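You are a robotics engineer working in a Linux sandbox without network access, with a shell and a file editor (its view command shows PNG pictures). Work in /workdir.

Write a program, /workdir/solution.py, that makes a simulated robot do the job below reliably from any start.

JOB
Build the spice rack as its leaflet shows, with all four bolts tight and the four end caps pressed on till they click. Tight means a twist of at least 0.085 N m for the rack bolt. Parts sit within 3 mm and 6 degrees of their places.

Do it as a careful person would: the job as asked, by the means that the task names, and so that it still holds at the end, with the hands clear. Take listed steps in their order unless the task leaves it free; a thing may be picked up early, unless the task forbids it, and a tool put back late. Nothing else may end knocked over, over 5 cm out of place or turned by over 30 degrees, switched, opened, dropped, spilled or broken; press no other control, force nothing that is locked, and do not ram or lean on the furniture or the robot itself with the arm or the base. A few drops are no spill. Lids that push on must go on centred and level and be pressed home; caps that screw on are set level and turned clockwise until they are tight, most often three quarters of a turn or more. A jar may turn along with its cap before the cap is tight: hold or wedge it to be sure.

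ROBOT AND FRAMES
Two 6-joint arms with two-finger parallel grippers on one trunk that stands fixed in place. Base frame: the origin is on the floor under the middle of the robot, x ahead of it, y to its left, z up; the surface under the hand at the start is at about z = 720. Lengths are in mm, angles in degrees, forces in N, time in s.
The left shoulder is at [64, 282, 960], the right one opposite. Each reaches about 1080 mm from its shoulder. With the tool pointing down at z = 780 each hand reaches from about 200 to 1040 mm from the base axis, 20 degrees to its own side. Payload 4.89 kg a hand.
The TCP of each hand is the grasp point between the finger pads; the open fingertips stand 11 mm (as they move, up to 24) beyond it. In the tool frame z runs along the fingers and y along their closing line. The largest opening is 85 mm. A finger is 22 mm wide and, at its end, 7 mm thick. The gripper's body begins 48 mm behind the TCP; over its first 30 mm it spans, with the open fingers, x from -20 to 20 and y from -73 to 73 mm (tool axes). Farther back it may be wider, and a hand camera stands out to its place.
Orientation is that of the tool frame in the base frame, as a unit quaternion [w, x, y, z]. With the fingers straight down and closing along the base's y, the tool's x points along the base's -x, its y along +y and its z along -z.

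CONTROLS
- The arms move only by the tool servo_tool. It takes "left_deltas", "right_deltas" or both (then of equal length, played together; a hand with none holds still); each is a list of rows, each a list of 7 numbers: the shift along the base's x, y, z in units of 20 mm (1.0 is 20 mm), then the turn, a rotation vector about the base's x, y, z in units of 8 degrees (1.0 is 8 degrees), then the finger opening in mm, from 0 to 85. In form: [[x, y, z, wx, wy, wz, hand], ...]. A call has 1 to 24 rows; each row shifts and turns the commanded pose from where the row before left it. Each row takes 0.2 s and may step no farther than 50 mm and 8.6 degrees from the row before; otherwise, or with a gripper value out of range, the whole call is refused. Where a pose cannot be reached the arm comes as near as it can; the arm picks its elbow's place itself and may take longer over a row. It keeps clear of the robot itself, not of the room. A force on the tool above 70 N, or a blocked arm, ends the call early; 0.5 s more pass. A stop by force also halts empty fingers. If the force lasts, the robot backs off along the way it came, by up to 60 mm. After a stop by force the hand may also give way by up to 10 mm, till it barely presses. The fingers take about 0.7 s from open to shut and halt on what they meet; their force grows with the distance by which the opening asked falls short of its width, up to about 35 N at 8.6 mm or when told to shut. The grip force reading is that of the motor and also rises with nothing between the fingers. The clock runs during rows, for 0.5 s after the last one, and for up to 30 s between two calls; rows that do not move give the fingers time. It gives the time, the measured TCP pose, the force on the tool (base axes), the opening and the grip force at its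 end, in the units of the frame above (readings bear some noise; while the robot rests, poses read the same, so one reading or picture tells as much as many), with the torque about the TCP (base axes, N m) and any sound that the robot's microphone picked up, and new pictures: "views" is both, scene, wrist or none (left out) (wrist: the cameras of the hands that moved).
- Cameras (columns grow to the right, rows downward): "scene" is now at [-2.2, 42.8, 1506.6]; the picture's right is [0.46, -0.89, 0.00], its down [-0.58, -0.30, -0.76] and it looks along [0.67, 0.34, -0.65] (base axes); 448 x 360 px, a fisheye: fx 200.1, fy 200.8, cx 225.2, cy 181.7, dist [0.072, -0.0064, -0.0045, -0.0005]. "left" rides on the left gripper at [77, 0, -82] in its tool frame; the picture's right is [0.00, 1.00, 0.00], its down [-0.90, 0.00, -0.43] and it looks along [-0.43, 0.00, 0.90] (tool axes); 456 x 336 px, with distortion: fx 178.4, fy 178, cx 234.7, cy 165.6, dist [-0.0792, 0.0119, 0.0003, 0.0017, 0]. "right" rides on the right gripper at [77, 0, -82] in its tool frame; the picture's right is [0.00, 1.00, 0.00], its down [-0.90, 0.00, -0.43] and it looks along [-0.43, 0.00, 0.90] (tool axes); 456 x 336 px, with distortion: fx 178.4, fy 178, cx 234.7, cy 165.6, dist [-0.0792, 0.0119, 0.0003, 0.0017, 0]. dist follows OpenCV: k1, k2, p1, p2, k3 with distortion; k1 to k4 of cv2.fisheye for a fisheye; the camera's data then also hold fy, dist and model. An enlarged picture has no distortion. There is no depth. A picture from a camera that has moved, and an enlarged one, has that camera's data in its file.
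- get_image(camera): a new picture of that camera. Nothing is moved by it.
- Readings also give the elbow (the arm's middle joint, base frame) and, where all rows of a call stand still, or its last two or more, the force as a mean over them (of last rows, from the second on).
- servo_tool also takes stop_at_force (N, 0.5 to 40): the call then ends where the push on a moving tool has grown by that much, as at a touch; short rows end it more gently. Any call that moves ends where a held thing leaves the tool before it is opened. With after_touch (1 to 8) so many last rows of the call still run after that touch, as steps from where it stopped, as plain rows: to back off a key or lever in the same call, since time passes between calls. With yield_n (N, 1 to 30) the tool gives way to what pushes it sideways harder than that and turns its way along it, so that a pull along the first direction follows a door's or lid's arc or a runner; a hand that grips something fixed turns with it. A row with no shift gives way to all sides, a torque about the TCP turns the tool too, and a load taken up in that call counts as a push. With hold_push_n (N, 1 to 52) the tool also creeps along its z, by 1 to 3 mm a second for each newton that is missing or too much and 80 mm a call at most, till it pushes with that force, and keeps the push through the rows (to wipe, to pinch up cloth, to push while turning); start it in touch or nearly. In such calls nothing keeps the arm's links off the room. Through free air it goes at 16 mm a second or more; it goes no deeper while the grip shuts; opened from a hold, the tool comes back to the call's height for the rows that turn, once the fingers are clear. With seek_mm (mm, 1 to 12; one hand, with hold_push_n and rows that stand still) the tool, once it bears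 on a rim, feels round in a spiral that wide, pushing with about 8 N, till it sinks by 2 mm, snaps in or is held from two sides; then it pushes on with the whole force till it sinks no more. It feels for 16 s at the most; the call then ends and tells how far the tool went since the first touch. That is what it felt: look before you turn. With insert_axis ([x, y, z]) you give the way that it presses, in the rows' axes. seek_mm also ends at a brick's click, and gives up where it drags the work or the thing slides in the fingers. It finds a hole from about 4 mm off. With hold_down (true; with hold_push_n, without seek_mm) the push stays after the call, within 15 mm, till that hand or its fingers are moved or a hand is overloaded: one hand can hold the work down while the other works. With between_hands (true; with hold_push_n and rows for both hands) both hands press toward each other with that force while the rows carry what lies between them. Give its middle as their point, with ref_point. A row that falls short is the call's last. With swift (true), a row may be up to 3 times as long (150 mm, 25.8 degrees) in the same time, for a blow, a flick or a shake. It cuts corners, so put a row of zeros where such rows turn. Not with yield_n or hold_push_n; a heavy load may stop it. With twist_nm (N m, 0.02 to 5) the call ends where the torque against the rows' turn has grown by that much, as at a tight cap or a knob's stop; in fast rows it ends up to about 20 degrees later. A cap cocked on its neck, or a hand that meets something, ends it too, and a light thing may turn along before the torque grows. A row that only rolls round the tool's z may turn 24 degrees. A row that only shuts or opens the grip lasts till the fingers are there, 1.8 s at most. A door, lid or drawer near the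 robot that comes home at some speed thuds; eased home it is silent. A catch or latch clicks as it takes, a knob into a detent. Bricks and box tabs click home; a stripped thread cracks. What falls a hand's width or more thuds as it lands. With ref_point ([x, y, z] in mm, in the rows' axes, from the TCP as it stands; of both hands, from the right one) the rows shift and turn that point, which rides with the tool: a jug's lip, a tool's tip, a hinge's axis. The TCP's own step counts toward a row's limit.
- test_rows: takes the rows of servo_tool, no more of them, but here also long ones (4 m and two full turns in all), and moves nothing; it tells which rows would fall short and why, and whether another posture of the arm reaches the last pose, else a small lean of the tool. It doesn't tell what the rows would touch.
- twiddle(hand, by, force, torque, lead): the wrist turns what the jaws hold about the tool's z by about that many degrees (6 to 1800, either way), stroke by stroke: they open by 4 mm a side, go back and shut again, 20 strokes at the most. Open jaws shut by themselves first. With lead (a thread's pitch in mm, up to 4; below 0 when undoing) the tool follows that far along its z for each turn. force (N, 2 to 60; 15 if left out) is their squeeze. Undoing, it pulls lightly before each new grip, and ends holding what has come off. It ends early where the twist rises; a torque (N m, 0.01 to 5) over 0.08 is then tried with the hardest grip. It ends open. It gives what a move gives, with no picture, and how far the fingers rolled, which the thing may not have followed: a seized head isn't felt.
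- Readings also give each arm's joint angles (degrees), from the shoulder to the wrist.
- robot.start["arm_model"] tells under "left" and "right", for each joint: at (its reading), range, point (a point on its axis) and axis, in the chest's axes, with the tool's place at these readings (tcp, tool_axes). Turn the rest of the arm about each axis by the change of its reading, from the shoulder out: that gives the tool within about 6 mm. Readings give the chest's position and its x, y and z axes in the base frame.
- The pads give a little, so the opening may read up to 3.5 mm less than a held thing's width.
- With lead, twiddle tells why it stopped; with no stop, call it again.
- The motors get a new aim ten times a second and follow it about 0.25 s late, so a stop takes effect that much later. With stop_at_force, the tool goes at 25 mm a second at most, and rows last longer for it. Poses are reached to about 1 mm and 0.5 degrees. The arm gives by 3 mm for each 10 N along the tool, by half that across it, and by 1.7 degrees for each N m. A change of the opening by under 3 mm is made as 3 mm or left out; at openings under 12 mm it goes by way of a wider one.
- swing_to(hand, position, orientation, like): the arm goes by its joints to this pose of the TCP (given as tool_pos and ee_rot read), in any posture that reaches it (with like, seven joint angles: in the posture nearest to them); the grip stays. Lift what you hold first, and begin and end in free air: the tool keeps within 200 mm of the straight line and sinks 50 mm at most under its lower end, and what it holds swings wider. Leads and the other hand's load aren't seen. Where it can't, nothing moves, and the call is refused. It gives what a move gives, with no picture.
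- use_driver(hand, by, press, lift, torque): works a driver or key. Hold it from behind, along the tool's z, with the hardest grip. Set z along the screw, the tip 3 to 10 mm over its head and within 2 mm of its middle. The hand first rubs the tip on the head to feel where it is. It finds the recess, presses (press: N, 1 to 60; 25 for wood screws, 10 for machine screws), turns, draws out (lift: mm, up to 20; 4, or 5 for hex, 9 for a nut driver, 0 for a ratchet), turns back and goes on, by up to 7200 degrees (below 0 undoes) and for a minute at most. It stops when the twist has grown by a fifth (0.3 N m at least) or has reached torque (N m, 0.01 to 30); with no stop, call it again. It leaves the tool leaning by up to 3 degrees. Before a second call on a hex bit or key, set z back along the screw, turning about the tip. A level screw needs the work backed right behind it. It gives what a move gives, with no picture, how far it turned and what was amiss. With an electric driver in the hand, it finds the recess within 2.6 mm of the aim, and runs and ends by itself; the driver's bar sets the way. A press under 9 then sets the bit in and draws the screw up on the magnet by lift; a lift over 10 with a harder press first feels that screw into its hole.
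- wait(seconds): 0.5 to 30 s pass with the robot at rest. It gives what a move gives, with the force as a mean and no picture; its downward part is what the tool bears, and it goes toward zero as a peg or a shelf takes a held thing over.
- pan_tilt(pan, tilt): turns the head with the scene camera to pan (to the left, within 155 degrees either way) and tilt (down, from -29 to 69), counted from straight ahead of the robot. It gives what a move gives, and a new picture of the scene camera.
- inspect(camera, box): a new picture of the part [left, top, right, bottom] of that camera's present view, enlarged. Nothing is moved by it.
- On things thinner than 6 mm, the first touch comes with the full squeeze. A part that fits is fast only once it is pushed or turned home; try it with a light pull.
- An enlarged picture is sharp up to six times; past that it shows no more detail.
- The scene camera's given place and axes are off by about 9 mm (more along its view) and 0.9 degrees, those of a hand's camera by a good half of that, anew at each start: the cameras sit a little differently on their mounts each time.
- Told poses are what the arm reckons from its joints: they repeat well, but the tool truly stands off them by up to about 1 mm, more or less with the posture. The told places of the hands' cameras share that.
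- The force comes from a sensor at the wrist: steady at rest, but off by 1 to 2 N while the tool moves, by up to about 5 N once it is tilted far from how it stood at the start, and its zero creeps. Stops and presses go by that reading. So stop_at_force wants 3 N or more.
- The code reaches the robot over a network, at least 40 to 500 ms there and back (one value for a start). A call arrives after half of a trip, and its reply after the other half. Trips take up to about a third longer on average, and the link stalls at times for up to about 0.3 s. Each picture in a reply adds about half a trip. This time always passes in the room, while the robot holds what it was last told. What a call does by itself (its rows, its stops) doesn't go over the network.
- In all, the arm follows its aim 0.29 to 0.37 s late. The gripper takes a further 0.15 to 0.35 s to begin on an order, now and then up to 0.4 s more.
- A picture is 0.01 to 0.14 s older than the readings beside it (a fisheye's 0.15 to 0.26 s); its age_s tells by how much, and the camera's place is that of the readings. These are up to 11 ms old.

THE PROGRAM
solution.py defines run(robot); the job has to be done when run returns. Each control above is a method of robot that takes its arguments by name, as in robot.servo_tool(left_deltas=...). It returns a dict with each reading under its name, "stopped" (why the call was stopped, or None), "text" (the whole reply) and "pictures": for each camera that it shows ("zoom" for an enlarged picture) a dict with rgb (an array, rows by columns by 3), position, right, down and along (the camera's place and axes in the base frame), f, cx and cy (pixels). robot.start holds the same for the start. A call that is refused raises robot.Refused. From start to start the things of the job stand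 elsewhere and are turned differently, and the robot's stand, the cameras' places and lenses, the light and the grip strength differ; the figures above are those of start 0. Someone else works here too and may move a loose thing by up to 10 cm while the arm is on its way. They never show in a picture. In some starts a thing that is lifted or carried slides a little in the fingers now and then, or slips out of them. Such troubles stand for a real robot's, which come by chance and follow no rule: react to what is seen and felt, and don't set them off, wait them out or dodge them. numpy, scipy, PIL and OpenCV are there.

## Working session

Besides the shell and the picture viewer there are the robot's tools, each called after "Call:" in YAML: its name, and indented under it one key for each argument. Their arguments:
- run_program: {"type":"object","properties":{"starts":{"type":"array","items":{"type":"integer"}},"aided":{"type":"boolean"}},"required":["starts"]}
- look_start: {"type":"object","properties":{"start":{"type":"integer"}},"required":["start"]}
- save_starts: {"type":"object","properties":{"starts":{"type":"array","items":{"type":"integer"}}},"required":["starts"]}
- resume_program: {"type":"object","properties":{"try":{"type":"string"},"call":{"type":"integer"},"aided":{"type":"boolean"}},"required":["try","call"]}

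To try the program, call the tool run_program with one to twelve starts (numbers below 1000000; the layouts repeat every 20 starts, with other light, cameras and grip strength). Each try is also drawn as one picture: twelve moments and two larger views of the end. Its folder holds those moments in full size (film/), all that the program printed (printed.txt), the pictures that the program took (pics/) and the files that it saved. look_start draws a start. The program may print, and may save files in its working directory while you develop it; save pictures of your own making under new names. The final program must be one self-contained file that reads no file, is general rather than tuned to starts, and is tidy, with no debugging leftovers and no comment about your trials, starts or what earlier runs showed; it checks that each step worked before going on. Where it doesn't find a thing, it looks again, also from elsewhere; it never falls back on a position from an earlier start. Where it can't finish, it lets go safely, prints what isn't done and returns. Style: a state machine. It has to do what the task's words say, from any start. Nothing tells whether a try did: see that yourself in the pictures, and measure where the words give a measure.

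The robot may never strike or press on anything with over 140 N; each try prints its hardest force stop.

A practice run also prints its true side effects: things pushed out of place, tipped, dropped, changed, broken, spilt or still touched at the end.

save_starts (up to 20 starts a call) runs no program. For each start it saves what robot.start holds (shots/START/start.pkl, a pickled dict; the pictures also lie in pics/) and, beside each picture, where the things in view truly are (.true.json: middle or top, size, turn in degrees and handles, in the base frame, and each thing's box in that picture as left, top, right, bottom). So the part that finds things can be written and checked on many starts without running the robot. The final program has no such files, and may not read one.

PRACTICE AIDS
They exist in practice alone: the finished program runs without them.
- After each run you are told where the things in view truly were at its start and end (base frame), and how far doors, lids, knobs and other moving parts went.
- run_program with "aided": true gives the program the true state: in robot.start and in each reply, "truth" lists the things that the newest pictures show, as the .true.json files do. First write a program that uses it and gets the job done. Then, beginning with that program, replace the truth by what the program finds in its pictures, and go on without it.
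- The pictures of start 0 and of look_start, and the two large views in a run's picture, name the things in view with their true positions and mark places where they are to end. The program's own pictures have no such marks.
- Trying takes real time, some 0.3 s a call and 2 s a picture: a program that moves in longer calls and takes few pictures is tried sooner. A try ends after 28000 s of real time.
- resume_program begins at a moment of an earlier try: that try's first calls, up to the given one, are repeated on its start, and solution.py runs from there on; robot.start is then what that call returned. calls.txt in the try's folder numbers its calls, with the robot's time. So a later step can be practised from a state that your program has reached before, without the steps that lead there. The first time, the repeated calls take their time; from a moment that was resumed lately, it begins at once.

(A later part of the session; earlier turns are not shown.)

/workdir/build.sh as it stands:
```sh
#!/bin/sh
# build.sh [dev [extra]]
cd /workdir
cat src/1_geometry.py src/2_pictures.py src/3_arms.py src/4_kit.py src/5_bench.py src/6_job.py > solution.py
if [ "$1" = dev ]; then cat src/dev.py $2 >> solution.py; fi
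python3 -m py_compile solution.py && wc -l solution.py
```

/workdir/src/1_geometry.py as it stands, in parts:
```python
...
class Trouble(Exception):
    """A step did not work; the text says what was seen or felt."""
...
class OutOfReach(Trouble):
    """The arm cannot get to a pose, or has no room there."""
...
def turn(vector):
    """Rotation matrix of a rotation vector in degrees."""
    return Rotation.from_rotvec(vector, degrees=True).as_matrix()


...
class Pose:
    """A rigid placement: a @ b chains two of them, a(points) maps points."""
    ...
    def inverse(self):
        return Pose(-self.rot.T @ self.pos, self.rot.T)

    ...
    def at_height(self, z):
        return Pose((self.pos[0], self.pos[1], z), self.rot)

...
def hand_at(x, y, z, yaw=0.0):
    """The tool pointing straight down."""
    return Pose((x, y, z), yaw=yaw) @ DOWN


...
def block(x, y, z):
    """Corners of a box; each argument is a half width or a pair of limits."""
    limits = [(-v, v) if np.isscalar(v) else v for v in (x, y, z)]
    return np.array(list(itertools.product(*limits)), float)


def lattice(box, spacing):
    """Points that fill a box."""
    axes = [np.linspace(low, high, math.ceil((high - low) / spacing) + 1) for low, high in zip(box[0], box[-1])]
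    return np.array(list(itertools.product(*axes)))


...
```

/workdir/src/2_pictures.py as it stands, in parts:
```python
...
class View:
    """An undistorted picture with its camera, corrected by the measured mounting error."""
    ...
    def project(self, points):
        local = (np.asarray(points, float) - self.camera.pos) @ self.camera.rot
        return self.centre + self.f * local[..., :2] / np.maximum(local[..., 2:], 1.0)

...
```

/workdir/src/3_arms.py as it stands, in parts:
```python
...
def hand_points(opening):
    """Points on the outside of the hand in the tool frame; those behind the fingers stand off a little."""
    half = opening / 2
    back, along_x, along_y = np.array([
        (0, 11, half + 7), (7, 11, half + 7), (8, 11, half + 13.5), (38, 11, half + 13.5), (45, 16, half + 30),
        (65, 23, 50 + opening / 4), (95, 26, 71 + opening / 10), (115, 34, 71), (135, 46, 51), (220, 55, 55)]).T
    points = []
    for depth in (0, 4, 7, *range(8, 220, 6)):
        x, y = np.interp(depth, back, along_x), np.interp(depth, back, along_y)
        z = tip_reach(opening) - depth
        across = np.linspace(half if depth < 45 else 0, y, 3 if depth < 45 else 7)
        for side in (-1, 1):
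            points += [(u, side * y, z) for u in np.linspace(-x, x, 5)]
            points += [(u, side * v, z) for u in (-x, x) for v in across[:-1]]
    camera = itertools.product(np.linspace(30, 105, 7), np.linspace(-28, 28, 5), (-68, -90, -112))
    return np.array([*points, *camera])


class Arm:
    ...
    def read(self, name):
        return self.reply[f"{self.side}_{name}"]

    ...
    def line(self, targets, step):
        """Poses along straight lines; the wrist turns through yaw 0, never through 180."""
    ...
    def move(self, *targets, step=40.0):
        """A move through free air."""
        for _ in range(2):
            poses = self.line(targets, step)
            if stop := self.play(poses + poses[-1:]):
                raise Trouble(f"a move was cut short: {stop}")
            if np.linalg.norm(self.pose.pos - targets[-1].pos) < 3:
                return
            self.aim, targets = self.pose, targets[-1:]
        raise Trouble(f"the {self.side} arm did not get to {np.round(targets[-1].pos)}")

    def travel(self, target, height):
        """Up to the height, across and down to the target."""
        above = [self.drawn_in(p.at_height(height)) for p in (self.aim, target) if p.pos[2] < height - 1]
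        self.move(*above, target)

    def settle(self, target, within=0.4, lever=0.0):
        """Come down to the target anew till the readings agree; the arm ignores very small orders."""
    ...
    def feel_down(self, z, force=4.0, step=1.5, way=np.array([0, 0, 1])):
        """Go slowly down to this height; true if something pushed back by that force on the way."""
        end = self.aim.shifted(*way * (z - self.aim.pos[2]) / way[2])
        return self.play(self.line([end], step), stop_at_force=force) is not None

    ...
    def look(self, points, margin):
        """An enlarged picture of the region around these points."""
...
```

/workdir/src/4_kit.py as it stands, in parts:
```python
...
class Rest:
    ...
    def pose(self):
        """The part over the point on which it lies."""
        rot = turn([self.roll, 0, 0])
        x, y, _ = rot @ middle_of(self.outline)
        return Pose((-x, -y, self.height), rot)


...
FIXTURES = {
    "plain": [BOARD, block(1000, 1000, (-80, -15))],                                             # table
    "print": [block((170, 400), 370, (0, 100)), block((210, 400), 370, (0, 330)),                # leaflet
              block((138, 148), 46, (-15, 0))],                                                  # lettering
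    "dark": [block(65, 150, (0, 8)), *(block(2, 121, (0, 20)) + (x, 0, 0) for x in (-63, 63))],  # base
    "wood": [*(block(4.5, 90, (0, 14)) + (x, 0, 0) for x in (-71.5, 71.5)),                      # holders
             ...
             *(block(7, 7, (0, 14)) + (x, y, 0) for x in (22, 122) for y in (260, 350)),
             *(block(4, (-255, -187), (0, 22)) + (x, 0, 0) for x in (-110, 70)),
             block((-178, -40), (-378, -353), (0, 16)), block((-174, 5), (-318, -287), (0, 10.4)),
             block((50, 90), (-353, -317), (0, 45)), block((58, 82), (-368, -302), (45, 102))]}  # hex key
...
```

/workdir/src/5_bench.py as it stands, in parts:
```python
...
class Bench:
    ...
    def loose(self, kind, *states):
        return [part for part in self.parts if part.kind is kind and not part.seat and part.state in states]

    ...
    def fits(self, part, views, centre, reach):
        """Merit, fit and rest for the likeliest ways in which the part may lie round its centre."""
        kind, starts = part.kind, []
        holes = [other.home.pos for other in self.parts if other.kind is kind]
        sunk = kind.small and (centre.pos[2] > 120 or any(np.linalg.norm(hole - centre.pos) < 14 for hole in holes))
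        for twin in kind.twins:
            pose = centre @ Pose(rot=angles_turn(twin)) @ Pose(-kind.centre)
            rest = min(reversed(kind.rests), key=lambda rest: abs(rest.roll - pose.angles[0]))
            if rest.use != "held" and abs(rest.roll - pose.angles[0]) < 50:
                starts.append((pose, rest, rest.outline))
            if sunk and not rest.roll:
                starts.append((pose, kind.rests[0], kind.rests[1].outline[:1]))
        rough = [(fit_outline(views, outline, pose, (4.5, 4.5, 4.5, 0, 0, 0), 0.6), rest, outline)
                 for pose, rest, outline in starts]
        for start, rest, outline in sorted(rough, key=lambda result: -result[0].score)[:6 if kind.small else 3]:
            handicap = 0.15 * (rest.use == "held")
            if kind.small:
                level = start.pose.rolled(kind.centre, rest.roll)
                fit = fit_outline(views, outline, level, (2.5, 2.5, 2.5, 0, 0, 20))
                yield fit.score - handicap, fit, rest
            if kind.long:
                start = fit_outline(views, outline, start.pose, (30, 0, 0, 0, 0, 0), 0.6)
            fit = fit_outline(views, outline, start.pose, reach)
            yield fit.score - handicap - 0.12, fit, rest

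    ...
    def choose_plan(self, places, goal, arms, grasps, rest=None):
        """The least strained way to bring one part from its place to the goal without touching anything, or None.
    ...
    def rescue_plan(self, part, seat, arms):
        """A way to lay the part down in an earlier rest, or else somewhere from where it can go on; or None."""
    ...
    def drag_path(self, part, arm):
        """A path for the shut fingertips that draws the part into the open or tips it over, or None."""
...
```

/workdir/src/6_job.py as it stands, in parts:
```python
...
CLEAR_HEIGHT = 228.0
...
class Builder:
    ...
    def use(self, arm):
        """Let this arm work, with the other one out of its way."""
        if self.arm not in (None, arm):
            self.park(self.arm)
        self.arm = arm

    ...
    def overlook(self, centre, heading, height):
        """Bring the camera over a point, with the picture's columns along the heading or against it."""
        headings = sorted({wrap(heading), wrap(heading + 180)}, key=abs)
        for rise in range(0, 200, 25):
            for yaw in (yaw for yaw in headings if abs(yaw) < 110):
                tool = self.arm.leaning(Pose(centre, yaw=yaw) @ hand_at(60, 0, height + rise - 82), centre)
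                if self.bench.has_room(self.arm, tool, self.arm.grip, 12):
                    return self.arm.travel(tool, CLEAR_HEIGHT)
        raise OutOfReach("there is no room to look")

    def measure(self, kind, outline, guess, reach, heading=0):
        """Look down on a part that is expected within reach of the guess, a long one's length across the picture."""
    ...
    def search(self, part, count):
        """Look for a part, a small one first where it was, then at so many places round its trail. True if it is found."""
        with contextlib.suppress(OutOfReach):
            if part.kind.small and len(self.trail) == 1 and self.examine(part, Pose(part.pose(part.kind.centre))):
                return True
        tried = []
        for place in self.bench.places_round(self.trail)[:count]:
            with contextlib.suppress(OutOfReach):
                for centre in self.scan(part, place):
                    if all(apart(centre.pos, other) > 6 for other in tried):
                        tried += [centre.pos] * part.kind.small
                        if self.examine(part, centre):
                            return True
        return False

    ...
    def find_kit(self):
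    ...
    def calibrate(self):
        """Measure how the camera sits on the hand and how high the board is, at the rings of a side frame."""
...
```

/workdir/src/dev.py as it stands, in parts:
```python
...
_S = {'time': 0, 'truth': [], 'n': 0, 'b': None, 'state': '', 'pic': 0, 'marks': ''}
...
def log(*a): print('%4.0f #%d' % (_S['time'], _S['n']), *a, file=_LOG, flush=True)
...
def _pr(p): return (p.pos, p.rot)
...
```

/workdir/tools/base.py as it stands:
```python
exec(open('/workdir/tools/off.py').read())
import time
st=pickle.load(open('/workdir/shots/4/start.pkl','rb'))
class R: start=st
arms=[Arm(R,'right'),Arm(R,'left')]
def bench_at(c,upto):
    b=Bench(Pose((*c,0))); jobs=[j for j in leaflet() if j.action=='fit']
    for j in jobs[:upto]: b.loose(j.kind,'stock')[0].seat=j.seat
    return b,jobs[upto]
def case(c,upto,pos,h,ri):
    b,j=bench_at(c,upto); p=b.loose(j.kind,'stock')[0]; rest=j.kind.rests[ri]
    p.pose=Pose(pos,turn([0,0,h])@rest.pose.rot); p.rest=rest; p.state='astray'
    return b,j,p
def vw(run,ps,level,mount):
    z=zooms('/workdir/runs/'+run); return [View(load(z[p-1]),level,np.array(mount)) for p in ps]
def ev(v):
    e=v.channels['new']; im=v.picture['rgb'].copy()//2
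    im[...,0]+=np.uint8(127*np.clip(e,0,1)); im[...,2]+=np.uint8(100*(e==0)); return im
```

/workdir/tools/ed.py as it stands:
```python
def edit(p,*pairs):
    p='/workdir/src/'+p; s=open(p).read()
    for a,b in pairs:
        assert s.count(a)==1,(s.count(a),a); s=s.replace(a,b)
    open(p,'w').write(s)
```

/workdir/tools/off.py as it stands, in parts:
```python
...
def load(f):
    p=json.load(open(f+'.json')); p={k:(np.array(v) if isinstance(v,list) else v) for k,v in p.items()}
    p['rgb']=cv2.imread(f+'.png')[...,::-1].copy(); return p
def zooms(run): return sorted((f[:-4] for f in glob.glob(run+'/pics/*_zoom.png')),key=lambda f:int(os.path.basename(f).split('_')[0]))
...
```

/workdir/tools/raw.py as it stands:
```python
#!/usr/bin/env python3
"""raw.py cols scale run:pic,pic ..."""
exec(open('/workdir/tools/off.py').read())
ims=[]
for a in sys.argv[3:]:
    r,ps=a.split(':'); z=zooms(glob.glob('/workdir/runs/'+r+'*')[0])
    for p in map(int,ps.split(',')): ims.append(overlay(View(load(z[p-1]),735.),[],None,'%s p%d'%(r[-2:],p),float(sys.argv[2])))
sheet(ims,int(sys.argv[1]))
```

View /tmp/m.png

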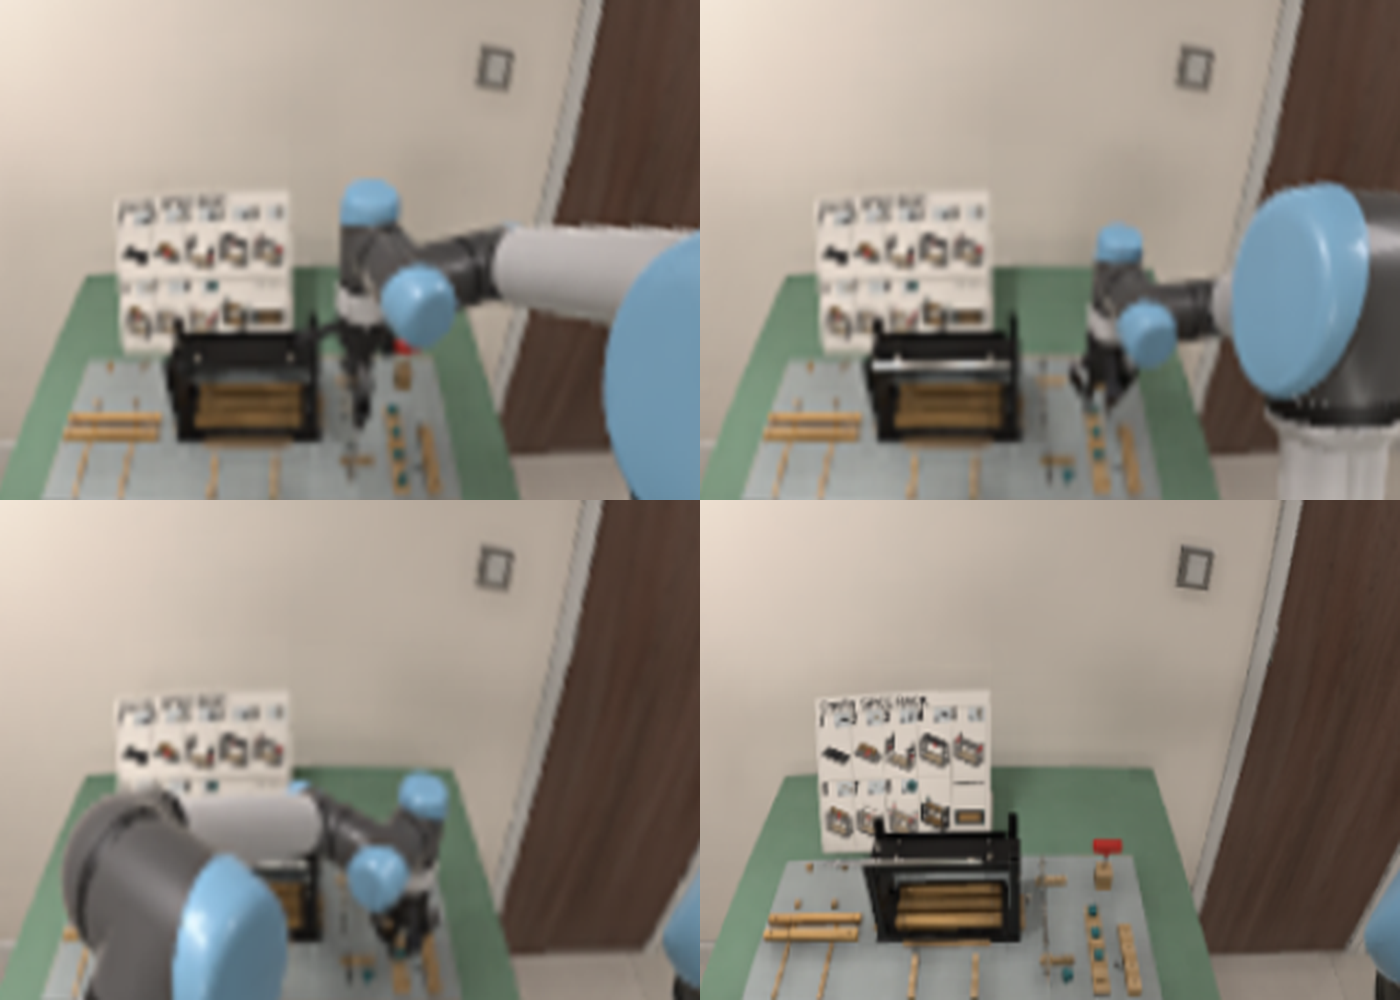

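```bash
cd /workdir && cat > /tmp/t.py <<'E'

def SETUP(b):
    b.find_kit(); b.use(b.arms[0]); _S['state']='calibrate'; b.calibrate()
    a, bench = b.arm, b.bench
    post = bench.board((22, 350, 160))
    a.grip = 85.
    for yaw, offs in ((0, (28, 34, 40, 46, 52, 58, 64, 72)), (90, (60, 70, 78, 86)), (45, (40, 50, 60, 70))):
        for d in offs:
            t = hand_at(post[0] - 9.25 - d, post[1], 160, yaw)
            a.travel(t, 200); a.settle(t)
            hit = a.feel_down(48, 3.5, 3)
            log('yaw', yaw, 'd', d, hit, 'behind TCP %.1f' % (160 - a.pose.pos[2]), a.read('ft_force'), a.read('torque'))
            a.move(a.aim.at_height(200), step=20)
    r = b.arms[1]
    a.travel(hand_at(560, 150, 330, 0), 330)
    r.travel(hand_at(520, -250, 420, 90), 420)
    r.move(Pose((560, -120, 370), turn([65, 0, 0]) @ hand_at(0, 0, 0, 90).rot))
    v = r.look([a.pose((0, 0, -90))], 130)
    log(v.camera.pos, a.pose.pos)
    pickle.dump((v.picture['rgb'], _pr(v.camera), v.f, v.centre, _pr(a.pose)), open('hand.pkl', 'wb'))
    b.jobs = []
    return lambda: None
E
./build.sh dev /tmp/t.py
```

```text
2039 solution.py
```

Call:
run_program:
  starts: [7]
  aided: true

```text
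start 7: the program ran to its end; ended at 296 s after 126 calls; force stops 0; side effects: none; picture: runs/038_start7/film.png
truly, at the start (base frame, mm): bamboo slat middle [445.0, 275.0, 748.0], turned -90.0 degrees; bamboo slat middle [481.0, 275.0, 748.0], turned -90.0 degrees; bamboo slat middle [517.0, 275.0, 748.0], turned -90.0 degrees; bamboo slat middle [553.0, 275.0, 748.0], turned -90.0 degrees; bamboo slat middle [589.0, 275.0, 748.0], turned -90.0 degrees; side frame middle [682.0, 330.0, 815.0], turned -90.0 degrees; guard rod middle [590.0, -220.0, 754.0], turned 0.0 degrees; side frame middle [682.0, 240.0, 815.0], turned -90.0 degrees; guard rod middle [590.0, -260.0, 754.0], turned 0.0 degrees; upper shelf middle [470.0, -20.0, 755.0], turned -90.0 degrees; rack bolt middle [450.0, -385.0, 749.0], turned -90.0 degrees; end cap middle [455.0, -322.0, 748.0], turned -90.0 degrees; rack bolt middle [485.0, -385.0, 749.0], turned -90.0 degrees; end cap middle [503.0, -322.0, 748.0], turned -90.0 degrees; rack bolt middle [520.0, -385.0, 749.0], turned -90.0 degrees; end cap middle [551.0, -322.0, 748.0], turned -90.0 degrees
truly, at the end (base frame, mm): bamboo slat middle [445.0, 275.0, 748.0], turned -90.0 degrees; bamboo slat middle [481.0, 275.0, 748.0], turned -90.0 degrees; bamboo slat middle [517.0, 275.0, 748.0], turned -90.0 degrees; bamboo slat middle [553.0, 275.0, 748.0], turned -90.0 degrees; bamboo slat middle [589.0, 275.0, 748.0], turned -90.0 degrees; side frame middle [682.0, 330.0, 815.0], turned -90.0 degrees; guard rod middle [590.0, -220.0, 754.0], turned 0.0 degrees; side frame middle [682.0, 240.0, 815.0], turned -90.0 degrees; guard rod middle [590.0, -260.0, 754.0], turned 0.0 degrees; upper shelf middle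 [470.0, -20.0, 755.0], turned -90.0 degrees; end cap middle [455.0, -322.0, 748.0], turned -90.0 degrees; rack bolt middle [485.0, -385.0, 749.0], turned -90.0 degrees; end cap middle [503.0, -322.0, 748.0], turned -90.0 degrees; rack bolt middle [520.0, -385.0, 749.0], turned -90.0 degrees; end cap middle [551.0, -322.0, 748.0], turned -90.0 degrees; rack bolt middle [555.0, -385.0, 749.0], turned -90.0 degrees
```

```bash
cd /workdir; cat runs/038_start7/log.txt | cut -c1-170; python - <<'E'
exec(open('/workdir/tools/off.py').read())
import pickle
rgb,cam,f,c,tool=pickle.load(open('runs/038_start7/hand.pkl','rb'))
cam=Pose(*cam); tool=Pose(*tool)
loc=cam.inverse()(tool(hand_points(85)))
px=c+f*loc[:,:2]/loc[:,2:]
im=cv2.resize((255*(rgb/255.)**0.6).astype(np.uint8),None,fx=2,fy=2)
im2=im.copy()
for p in px: cv2.circle(im2,tuple(np.int32(2*p)),1,(255,0,0),-1)
from PIL import Image
Image.fromarray(np.hstack([im,im2])).save('/tmp/m.png')
E
```

```text
   8 #4 board [618.95  -1.9    0.  ] h0.00 0.67
  43 #23   mount left [-0.93  0.04 -2.27 -0.16 -0.22 -0.77] level 735.60 [609.84 -19.92   0.  ] h0.00
  58 #30 yaw 0 d 28 True behind TCP 83.6 [-0.1, 0.0, 1.1] [0.01, -0.07, 0.01]
  69 #34 yaw 0 d 34 True behind TCP 83.6 [0.2, -0.4, 0.1] [0.06, 0.02, 0.0]
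  82 #39 yaw 0 d 40 True behind TCP 83.7 [0.1, -0.2, 1.1] [0.03, -0.01, 0.0]
  99 #47 yaw 0 d 46 True behind TCP 83.7 [0.3, 0.0, 0.5] [0.01, 0.03, 0.01]
 110 #51 yaw 0 d 52 True behind TCP 83.8 [0.1, -0.1, 0.4] [0.02, -0.01, 0.0]
 129 #59 yaw 0 d 58 False behind TCP 110.0 [0.0, -0.2, 0.4] [0.04, 0.0, 0.0]
 142 #63 yaw 0 d 64 False behind TCP 108.4 [0.0, 0.1, 0.5] [-0.03, 0.0, 0.0]
 162 #72 yaw 0 d 72 False behind TCP 110.5 [0.4, -0.2, 0.3] [0.03, 0.05, 0.0]
 176 #78 yaw 90 d 60 True behind TCP 29.1 [0.3, 0.1, 0.3] [-0.01, 0.05, 0.01]
 182 #81 yaw 90 d 70 True behind TCP 34.5 [-0.9, 0.5, 1.5] [-0.07, -0.14, 0.02]
 200 #89 yaw 90 d 78 False behind TCP 110.6 [0.0, 0.1, 0.6] [-0.02, 0.0, 0.0]
 216 #95 yaw 90 d 86 False behind TCP 109.0 [0.3, 0.3, 0.5] [-0.06, 0.04, 0.01]
 232 #100 yaw 45 d 40 False behind TCP 109.9 [-0.5, -0.1, 0.7] [0.01, -0.08, 0.01]
 245 #104 yaw 45 d 50 False behind TCP 107.8 [-0.2, 0.1, 0.4] [-0.02, -0.04, 0.01]
 263 #112 yaw 45 d 60 False behind TCP 110.1 [-0.2, -0.3, 0.6] [0.04, -0.01, 0.01]
 282 #120 yaw 45 d 70 False behind TCP 108.1 [0.0, -0.1, 0.4] [0.0, -0.01, 0.01]
 295 #126 [ 560.2 -226.2  333.8] [559.9 149.7 329.9]
 295 #126 END jobs left 0 cpu 4
```

View /tmp/m.png

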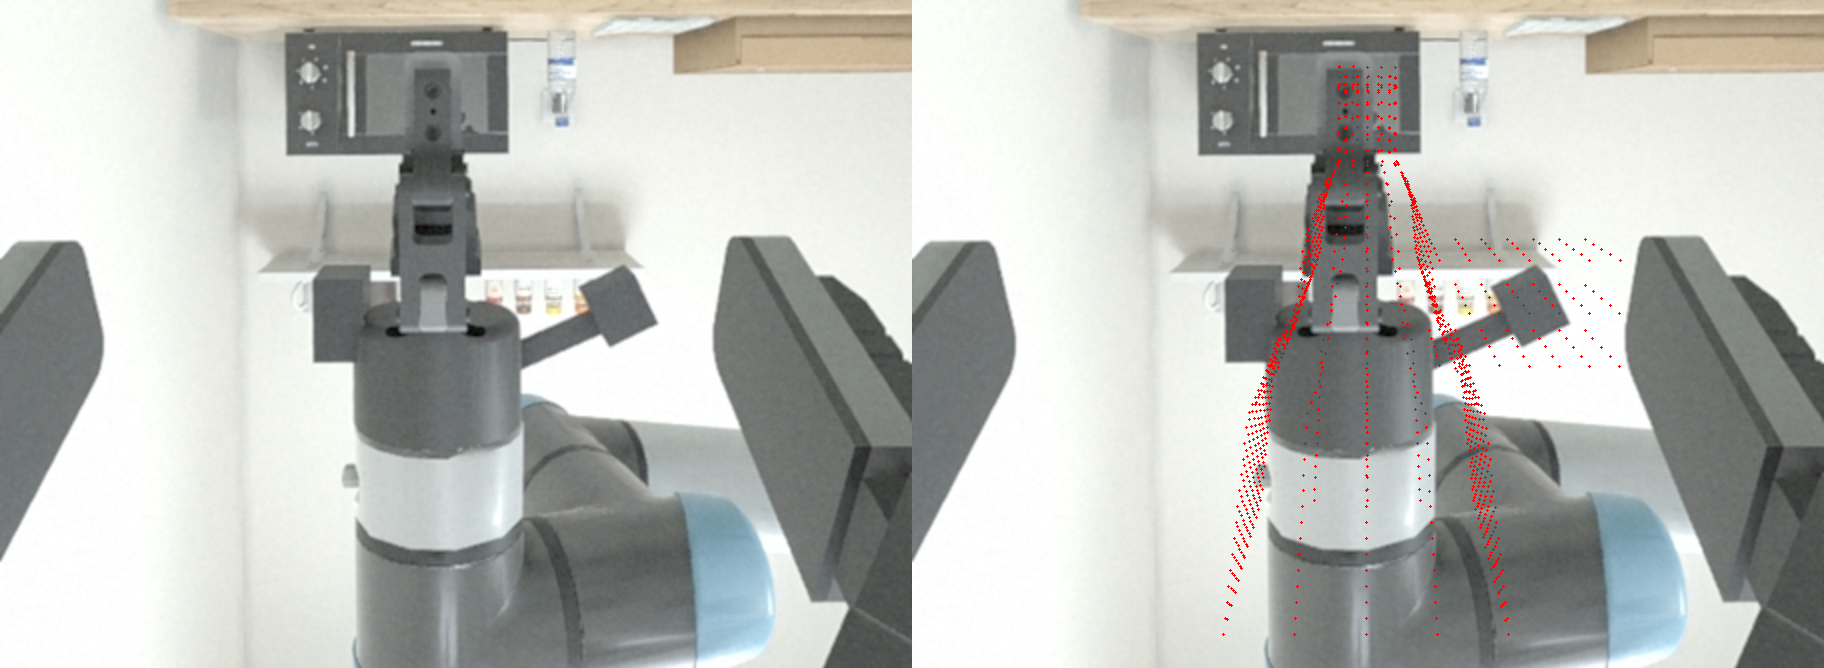

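```bash
cd /workdir && python - <<'E'
exec(open('/workdir/tools/ed.py').read())
edit('3_arms.py',("""    camera = itertools.product(np.linspace(30, 105, 7), np.linspace(-28, 28, 5), (-68, -90, -112))
    return np.array([*points, *camera])
""","""    camera, connector = lattice(block((30, 105), 28, (-112, -68)), 14), lattice(block((-60, -30), 20, (-128, -80)), 10)
    return np.concatenate([points, camera, connector])
"""))
edit('4_kit.py',("""             *(block(4, (-255, -187), (0, 22)) + (x, 0, 0) for x in (-110, 70)),
""","""             *(block(4, (-255, -187), (0, 16)) + (x, 0, 0) for x in (-110, 70)),
             *(block(4, 8, (16, 22)) + (x, y, 0) for x in (-110, 70) for y in (-240, -200)),
"""))
E
./build.sh dev; cat tools/off.py | head -40; python - <<'E'
exec(open('/workdir/tools/off.py').read())
import pickle
rec=pickle.load(open('/workdir/runs/037_start14/rec.pkl','rb'))
r=[x for x in rec if x.get('locate') and x['pics'][-1]==325][0]
z=zooms('/workdir/runs/037_start14')
ims=[]
for p,c in zip(r['pics'],r['cams']):
    v=View(load(z[p-1]),735.); v.camera=Pose(*c)
    im=cv2.resize(v.picture['rgb'],None,fx=1.5,fy=1.5)
    B=Pose(*r['board'])
    for box in FIXTURES['wood']:
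        if abs(box[0][0]+114)<1:
            px=v.project(B(box))*1.5
            for i in range(8):
                for j in range(i):
                    if bin(i^j).count('1')==1: cv2.line(im,tuple(np.int32(px[i])),tuple(np.int32(px[j])),(255,0,0),1)
    ims.append(im)
from PIL import Image
Image.fromarray(np.vstack([np.hstack(ims[:2]),np.hstack(ims[2:])])).save('/tmp/m.png')
E
```

```text
2018 solution.py
"""offline helpers"""
import json,glob,pickle,sys,os
for f in ('1_geometry','2_pictures','3_arms','4_kit','5_bench','6_job'): exec(open('/workdir/src/%s.py'%f).read())
np.set_printoptions(precision=2,suppress=True,linewidth=200)
KINDS={k.name:k for k in (SLAT,FRAME,SHELF,BOLT,ROD,CAP)}
def load(f):
    p=json.load(open(f+'.json')); p={k:(np.array(v) if isinstance(v,list) else v) for k,v in p.items()}
    p['rgb']=cv2.imread(f+'.png')[...,::-1].copy(); return p
def zooms(run): return sorted((f[:-4] for f in glob.glob(run+'/pics/*_zoom.png')),key=lambda f:int(os.path.basename(f).split('_')[0]))
def recs(run):
    z=zooms(run); out=pickle.load(open(run+'/rec.pkl','rb'))
    for r in out:
        if 'pic' in r: r['pics']=[r['pic']]; r['cams']=[r['cam']]
        r['files']=[z[p-1] for p in r['pics']]; r['run']=run
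    return out
def views_of(r):
    out=[]
    for f,c in zip(r['files'],r['cams']):
        v=View(load(f),735.); v.camera=Pose(*c); out.append(v)
    return out
def solids_of(r):
    k=KINDS[r['kind']]; return k.on_rack if r.get('rest') is None else k.rests[r['rest']].outline
def overlay(view,solids,pose,text='',s=1.0,gamma=.7):
    im=(255*(view.picture['rgb']/255.)**gamma).astype(np.uint8); im=cv2.resize(im,None,fx=s,fy=s)
    for _,_,px,_ in edges_of(view,solids,pose):
        for u in (px+.5)*s-.5: cv2.circle(im,(int(u[0]*16),int(u[1]*16)),14,(255,0,0),-1,cv2.LINE_AA,4)
    cv2.putText(im,text,(2,12),0,.42,(255,255,0)); return im
def sheet(ims,cols,out='/tmp/m.png'):
    w=max(i.shape[1] for i in ims); rows=[]
    for k in range(0,len(ims),cols):
        h=max(i.shape[0] for i in ims[k:k+cols]); R=np.zeros((h+2,(w+2)*cols,3),np.uint8)
        for j,i in enumerate(ims[k:k+cols]): R[:i.shape[0],j*(w+2):j*(w+2)+i.shape[1]]=i
        rows.append(R)
    cv2.imwrite(out,np.vstack(rows)[...,::-1])
```

View /tmp/m.png

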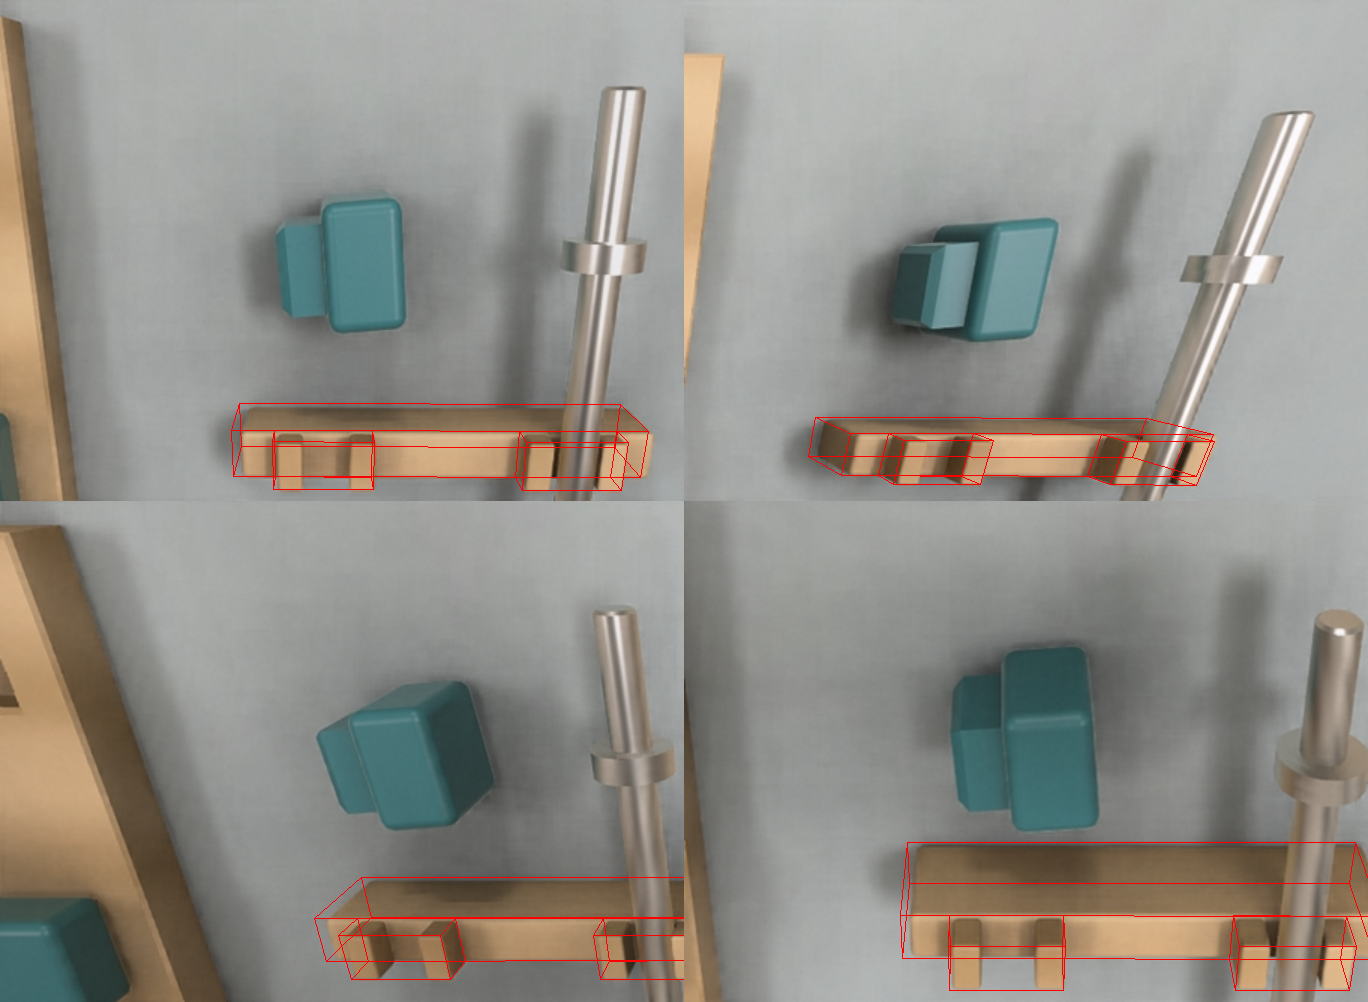

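```bash
cd /workdir && sed -n '/^ 631 #309/,/^ 864 #435/p' runs/037_start12/log.txt | cut -c1-150 | grep "locate\|identify\|examine"; sed -n '/^1290 #640/,/^1600/p' runs/037_start12/log.txt | grep -v "settled\|JOB\|locate" | cut -c1-170 | head -42; python tools/raw.py 4 0.7 037_start12:105,106,107,108,109,110,111,112,118,119,120,121
```

```text
 651 #322     locate p82 4 views at [ 584. -335.   15.] -> cpu 27
 664 #330     locate p86 4 views at [ 625. -143.   15.] -> cpu 27
 677 #338     locate p90 4 views at [ 550. -295.   15.] -> cpu 27
 690 #346     locate p94 4 views at [ 680. -165.   15.] -> cpu 27
 702 #354     locate p98 4 views at [ 550. -165.   15.] -> cpu 28
 716 #362     locate p102 4 views at [ 550. -425.   15.] -> cpu 28
 726 #368     locate p105 3 views at [ 680. -295.   15.] -> [ 624. -219.   13.] [ 648. -291.   37.] [ 604. -291.   37.] cpu 28
 736 #374     locate p108 3 views at [ 624. -219.   13.] -> [ 622. -217.   11.] cpu 28
 736 #374     identify 3 views [ 622.6 -212.3   17. ] [0. 0. 7.] rest 3 0.92/0.90 T-d [ 0.4 -1.7  0.5] yaw -13.0 tilt 177
 736 #374   examine p108 True [ 622.6 -212.3   17. ] [0. 0. 7.] rest 3 T-d [ 0.4 -1.7  0.5] yaw -13.0 tilt 177 cpu 30
 767 #389     locate p112 2 views at [ 623. -212.   11.] -> [ 622. -216.   13.] [ 621. -203.   37.] cpu 30
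 767 #389     identify 2 views [ 622.7 -211.4   21.3] [0. 0. 2.] rest 3 1.02/0.85 T-d [ 0.3 -1.6 -4.8] yaw -13.0 tilt 180
 767 #389   examine p112 True [ 622.7 -211.4   21.3] [0. 0. 2.] rest 3 T-d [ 0.3 -1.6 -4.8] yaw -13.0 tilt 180 cpu 32
 808 #412     locate p118 4 views at [ 623. -211.   15.] -> [ 607. -203.   25.] [ 623. -203.   25.] [ 591. -203.   25.] cpu 32
 818 #418     locate p121 3 views at [ 607. -203.   25.] -> [ 621. -203.   24.] [ 605. -203.   25.] cpu 33
 818 #418     identify 3 views [ 613.6 -208.9   26. ] [ 77.   0. -72.] rest 1 0.90/0.75 T-d [  1.5  -6.7 -16.1] yaw -12.0 tilt 180
 818 #418   examine p121 True [ 613.6 -208.9   26. ] [ 77.   0. -72.] rest 1 T-d [  1.5  -6.7 -16.1] yaw -12.0 tilt 180 cpu 35
 864 #435     locate p124 3 views at [ 620. -207.   25.] -> [ 625. -221.   11.] [ 607. -196.   15.] cpu 35
1290 #640     identify 4 views [ 696.6 -120.3   10.7] [ 26.  -0. 176.] rest 1 1.72/1.00 T-d [ 0.4 -0.7  0.3] yaw -4.0 tilt 27
1290 #640   examine p177 True [ 696.6 -120.3   10.7] [  0.  -0. 176.] rest 1 T-d [ 0.4 -0.7  0.3] yaw -4.0 tilt 27 cpu 81
1290 #640   plan right o15 c0 y-4 t0 s317 y4 t0 s371 rest 0 [ 685.26 -205.08   19.  ] h3.66 cpu 82
1332 #650     feel True gap -0.4 o 6.0 F [-0.3, 0.6, 1.2] T [-0.03, -0.05, 0.02]
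1342 #656   rack True [708.71  30.9    0.  ] h0.04 n4 miss 0.16 tilt 4
1346 #658   measure guard rod p180 [-0.44  0.85  0.  ] h0.28 share 0.97 T-d [ 1.2 -0.7  0. ] yaw 4.0 tilt 27
1346 #658   plan right o15 c0 y4 t0 s296 y90 t0 s87 cpu 82
1365 #666   hold p181 [0.14 0.   0.  ] share 0.80 raw [0.14 0.   0.  ] T-d [ 0.3 -0.   0.2] yaw 90.0 tilt 27
1376 #672     feel True gap 6.4 o 6.0 F [-1.0, 1.0, 0.8] T [-0.17, -0.1, 0.07]
1389 #679     feel True gap 6.5 o 6.0 F [-1.9, 0.5, 1.3] T [0.05, -0.14, 0.14]
1399 #684     feel True gap 9.3 o 6.0 F [-0.3, 0.3, 2.1] T [-0.25, -0.13, 0.09]
1413 #691     feel True gap 5.2 o 5.6 F [0.5, 0.6, 1.8] T [-0.08, -0.09, 0.01]
1426 #697     feel True gap -1.8 o 5.6 F [-1.1, 0.7, 0.8] T [-0.11, -0.11, 0.03]
1433 #701   measure guard rod p182 [-0.21 -0.97  0.  ] h0.21 share 0.96 T-d [0.3 0.3 0. ] yaw 90.0 tilt 27
1438 #705   rack True [708.44  30.73   0.  ] h-0.07 n4 miss 0.12 tilt 4
1443 #707   measure guard rod p185 [ 0.16 -0.28  0.  ] h-0.04 share 0.96 T-d [0.7 0.2 0. ] yaw 0.0 tilt 9
1443 #707   plan right o15 c0 y-0 t15 s303 y90 t0 s169 cpu 83
1460 #714 DROP guard rod row 1 of 20 [ 659.28 -175.23  163.2 ]
1462 #715 TROUBLE in carry dropped on purpose
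1462 #715     at [ 659.1 -175.   229.9] h179.63 from [ 689.3  -170.22   19.  ] to [658.44  30.79 156.  ]
1463 #716   find_missing
1504 #733     identify 4 views [ 690.6 -173.    22.2] [   4.   -2. -178.] rest 1 1.74/1.00 T-d [ 0.4  0.  -0.2] yaw 2.0 tilt 9
1504 #733   examine p193 True [ 690.6 -173.    22.2] [   0.   -2. -178.] rest 1 T-d [ 0.4  0.  -0.2] yaw 2.0 tilt 9 cpu 110
1528 #737   rack True [708.5   30.57   0.  ] h-0.08 n4 miss 0.12 tilt 4
1528 #737   plan right o15 c0 y2 t15 s291 y90 t0 s169 cpu 111
1549 #747   hold p196 [-0.49  0.    0.  ] share 0.89 raw [-0.49  0.    0.  ] T-d [ 1.   0.2 -0. ] yaw 90.0 tilt 6
1560 #753     feel True gap 6.4 o 6.0 F [-0.2, 0.2, 1.9] T [-0.04, -0.05, 0.0]
1573 #760     feel True gap 6.4 o 6.0 F [0.1, 0.0, 2.3] T [0.1, -0.02, -0.04]
1586 #766     feel True gap -0.7 o 5.6 F [-0.8, 0.2, 2.5] T [-0.15, -0.12, 0.04]
1592 #770   measure guard rod p197 [-1.01  0.48  0.  ] h0.07 share 0.98 T-d [1.  0.4 0. ] yaw 90.0 tilt 9
1606 #775   rack True [709.03  30.23   0.  ] h-0.24 n4 miss 0.19 tilt 0
1610 #777   measure end cap p200 [ 0.43 -0.09  0.  ] h0.46 share 1.00 T-d [-0.2  0.4  0.3] yaw -90.0 tilt 0
1610 #777   plan left o29 c0 y0 t0 s74 y-0 t0 s149 cpu 111
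1624 #783     ['heard: thud']
1624 #783 DROP end cap row 6 of 19 [ 602.4  -171.25  238.52]
1626 #784 TROUBLE in carry dropped on purpose
1626 #784     at [ 633.9 -104.   238.4] h-179.43 from [ 555.17 -272.42   22.  ] to [759.59 165.02 180.9 ]
1627 #785   find_missing
1637 #788   measure end cap p201 [-0.14  0.55  0.  ] h-0.46 share 1.00 T-d [ 0.4 -0.2  0.3] yaw -90.0 tilt 0
1640 #790   measure end cap p202 [-0.1   0.43  0.  ] h-0.16 share 1.00 T-d [ 0.4 -0.1  0.3] yaw -90.0 tilt 0
1666 #806     identify 4 views [ 559.2 -189.7    0.5] [180.   0.  -5.] rest 3 1.62/0.99 T-d [ 0.8 -0.3 -0.8] yaw -95.0 tilt 180
1666 #806   examine p210 True [ 559.2 -189.7    0. ] [180.   0.  -5.] rest 3 T-d [ 0.8 -0.3 -0.3] yaw -95.0 tilt 180 cpu 114
```

View /tmp/m.png

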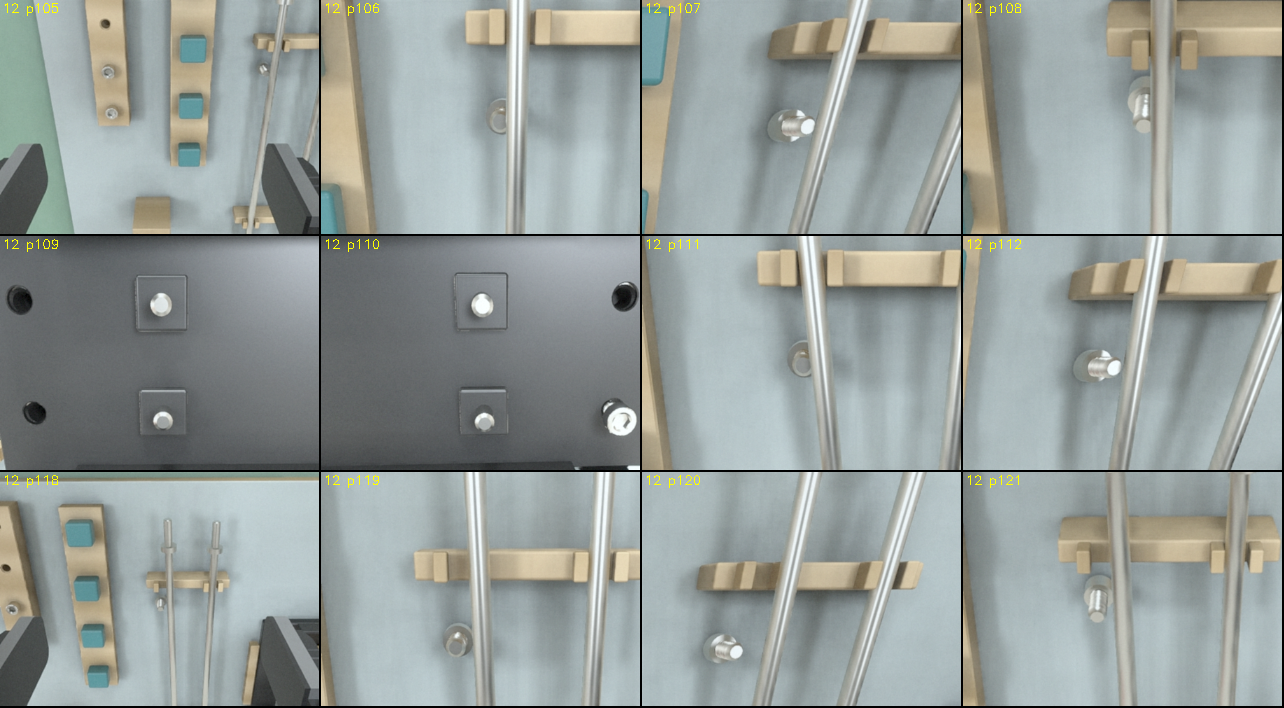

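```bash
cd /workdir && python - <<'E'
exec(open('/workdir/tools/ed.py').read())
edit('3_arms.py',("""        raise Trouble(f"the {self.side} arm did not get to""","""        raise OutOfReach(f"the {self.side} arm did not get to"""))
edit('5_bench.py',("""handicap = 0.15 * (rest.use == "held")""","""handicap = 0.15 * (rest.use in ("held", "poised"))"""))
edit('6_job.py',("""                    arm.travel(tool, CLEAR_HEIGHT)
                    views.append(arm.look(points, 25))
                    break
""","""                    with contextlib.suppress(OutOfReach):
                        arm.travel(tool, CLEAR_HEIGHT)
                        views.append(arm.look(points, 25))
                        break
"""))
E
./build.sh dev; cat tools/mc.py; cat /tmp/t5.py; nproc
(timeout 500 python tools/mc.py bolt,cap2,cap3 2>&1 | tail -15) > /tmp/o1 & (timeout 500 python /tmp/t5.py 2>&1 | tail -30) > /tmp/o2 & wait; cat /tmp/o1 /tmp/o2
```

```text
2019 solution.py
exec(open('/workdir/tools/base.py').read())
import collections
rng=np.random.default_rng(int(sys.argv[2]) if len(sys.argv)>2 else 0)
CASES={'bolt':(7,1,60),'boltup':(7,2,60),'cap1':(15,1,60),'cap2':(15,2,60),'cap3':(15,3,60),'boltshelf':(8,1,0),'cap2shelf':(15,2,0),'slat':(1,0,35),'rod':(12,1,35),'frame':(3,1,70),'frame2':(4,1,70),'shelf':(5,1,25)}
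C=[(710,80),(660,-20),(760,130),(760,30),(610,130),(610,-20),(810,-70),(810,80),(710,30)]
for name in sys.argv[1].split(','):
    upto,ri,sig=CASES[name]; res=collections.Counter(); t=time.time(); bad=[]
    while sum(res.values())<int(os.environ.get('N',24)):
        c=C[rng.integers(len(C))]; b,j=bench_at(c,upto); k=j.kind; ps=b.loose(k,'stock'); p=ps[rng.integers(len(ps))]; rest=k.rests[ri]
        xy=p.home.pos[:2]+rng.normal(0,sig,2) if sig else np.array(c)+rng.uniform((-35,-145),(35,145))
        h=rng.uniform(0,360) if k.lever<60 else p.home.heading+rng.normal(0,10)
        ok=False
        for z in ((-15,0,6,8,10.4,16,22) if sig else (133,152)):
            pose=Pose((*xy,z),yaw=h)@rest.pose; P=pose(k.points); P[:,2]=np.maximum(P[:,2],z+.5)
            if b.distance(P,p)>0: ok=b.distance(P-(0,0,1.5),p)<0 and (k.lever>30 or b.distance([(*xy,z-1)],p)<0); break
        if not ok: continue
        p.pose,p.rest,p.state=pose,rest,'astray'; seat=b.rack@j.seat
        A=arms if upto>4 else arms[1:]
        plan=b.choose_plan({p:pose},seat,A,k.grasps); r='direct'
        if not plan and rest.use!='tip':
            plan=b.rescue_plan(p,seat,A); r='rest%d%s'%(k.rests.index(plan.rest),'r' if plan.grasp.rough else '') if plan else ''
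        if not plan:
            r='drag' if b.drag_path(p,max(A,key=lambda a:min(a.slack(hand_at(*pose.pos)),120))) else 'NONE'; bad.append((r,c,(xy-c).round().tolist(),z,round(h)))
        res[r]+=1
    print(name,dict(res),'%.0fs'%(time.time()-t),*bad[:8],sep='\n    ' if bad else ' ')
src=open('/workdir/tools/mock.py').read().split("def cut(")[0]; exec(src)
C=[(710,80),(660,-20),(760,130),(760,30),(710,-20),(610,130),(610,-20),(660,80),(810,-70),(660,30),(710,30),(810,80),(710,130),(760,80),(810,-20),(760,-20),(810,130),(610,-70)]
def sweep():
    out={}
    for c in C:
        B=Builder(Mock()); b=B.bench=Bench(Pose((*c,0))); A=B.arms
        for k,j in enumerate(j for j in leaflet() if j.action=='fit'):
            p=b.choose_plan({q:q.pose for q in b.loose(j.kind,'stock')},b.rack@j.seat,A[:1] if k<5 else A,j.kind.grasps)
            if not p: out[c,k]=None; continue
            B.arm=p.arm; kind=j.kind; r=[p.arm.side,round((p.start@p.grasp.tool).tilt)]
            for outline,g in ((kind.rests[0].outline,p.part.pose),(kind.on_rack,b.rack@j.seat)):
                corners, middle = g(corners_of(outline)), g(middle_of(outline)); radius = np.linalg.norm(corners - middle, axis=1).max()
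                try: B.overlook(middle,(g.heading + 90) * (radius > 60), 135 + 0.45 * radius); r.append(round(p.arm.aim.pos[2]))
                except Trouble as e: r.append(str(e))
            out[c,k]=r; p.part.seat=j.seat
    return out
new=sweep()
FIXTURES['print']=[block((170, 400), 270, (0, 100)), block((210, 400), 270, (0, 330))]
old=sweep()
print([ (k,old[k],new[k]) for k in new if new[k]!=old[k] or not new[k] or any(isinstance(x,str) for x in new[k][1:])])
2
bolt {'rest0': 7, 'rest1r': 11, 'rest1': 5, 'direct': 1} 60s
cap2 {'rest2': 7, 'rest2r': 9, 'rest0': 8} 64s
cap3
    {'drag': 4, 'rest2': 17, 'rest3': 1, 'NONE': 1, 'rest3r': 1}
    73s
    ('drag', (660, -20), [-33.0, -315.0], 10.4, 205)
    ('drag', (660, -20), [27.0, -268.0], 0, 359)
    ('drag', (610, -20), [-89.0, -245.0], 0, 184)
    ('NONE', (810, -70), [-12.0, -201.0], 0, 324)
    ('drag', (760, 130), [0.0, -328.0], 0, 193)
[]
```

```bash
cd /workdir && sed -e "s/^FIXTURES\['print'\].*/_hp=hand_points; hand_points=functools.cache(lambda o:_hp(o)[:-120]); Bench.holds.cache_clear()/" /tmp/t5.py > /tmp/t6.py && (timeout 550 python /tmp/t6.py | cut -c1-1500) > /tmp/o2 &
cd /workdir && cat > /tmp/t7.py <<'E'
exec(open('/workdir/tools/base.py').read())
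print(len(lattice(block((-60, -30), 20, (-128, -80)), 10)))
for c in ((710,130),(810,-70),(610,-20)):
  for which,y in ((1,-213),(1,-211.5),(0,-228),(0,-225)):
    b,j=bench_at(c,12); k=j.kind; p=b.loose(k,'stock')[which]; rest=k.rests[1]
    p.pose,p.rest,p.state=b.board@Pose((-15,y,18.4),yaw=1),rest,'astray'; seat=b.rack@j.seat
    plan=b.choose_plan({p:p.pose},seat,arms,k.grasps) or b.rescue_plan(p,seat,arms)
    path=None if plan else b.drag_path(p,arms[1])
    print(c,y,bool(plan),path and (path[0].pos,path[-1].pos-path[0].pos,path[0].yaw))
E
timeout 500 python /tmp/t7.py; wait; cat /tmp/o2
```

```text
120
(710, 130) -213 False None
(710, 130) -211.5 False None
(710, 130) -228 True None
(710, 130) -225 False None
(810, -70) -213 False None
(810, -70) -211.5 False None
(810, -70) -228 True None
(810, -70) -225 False None
(610, -20) -213 False None
(610, -20) -211.5 False None
(610, -20) -228 True None
(610, -20) -225 False None
[]
```

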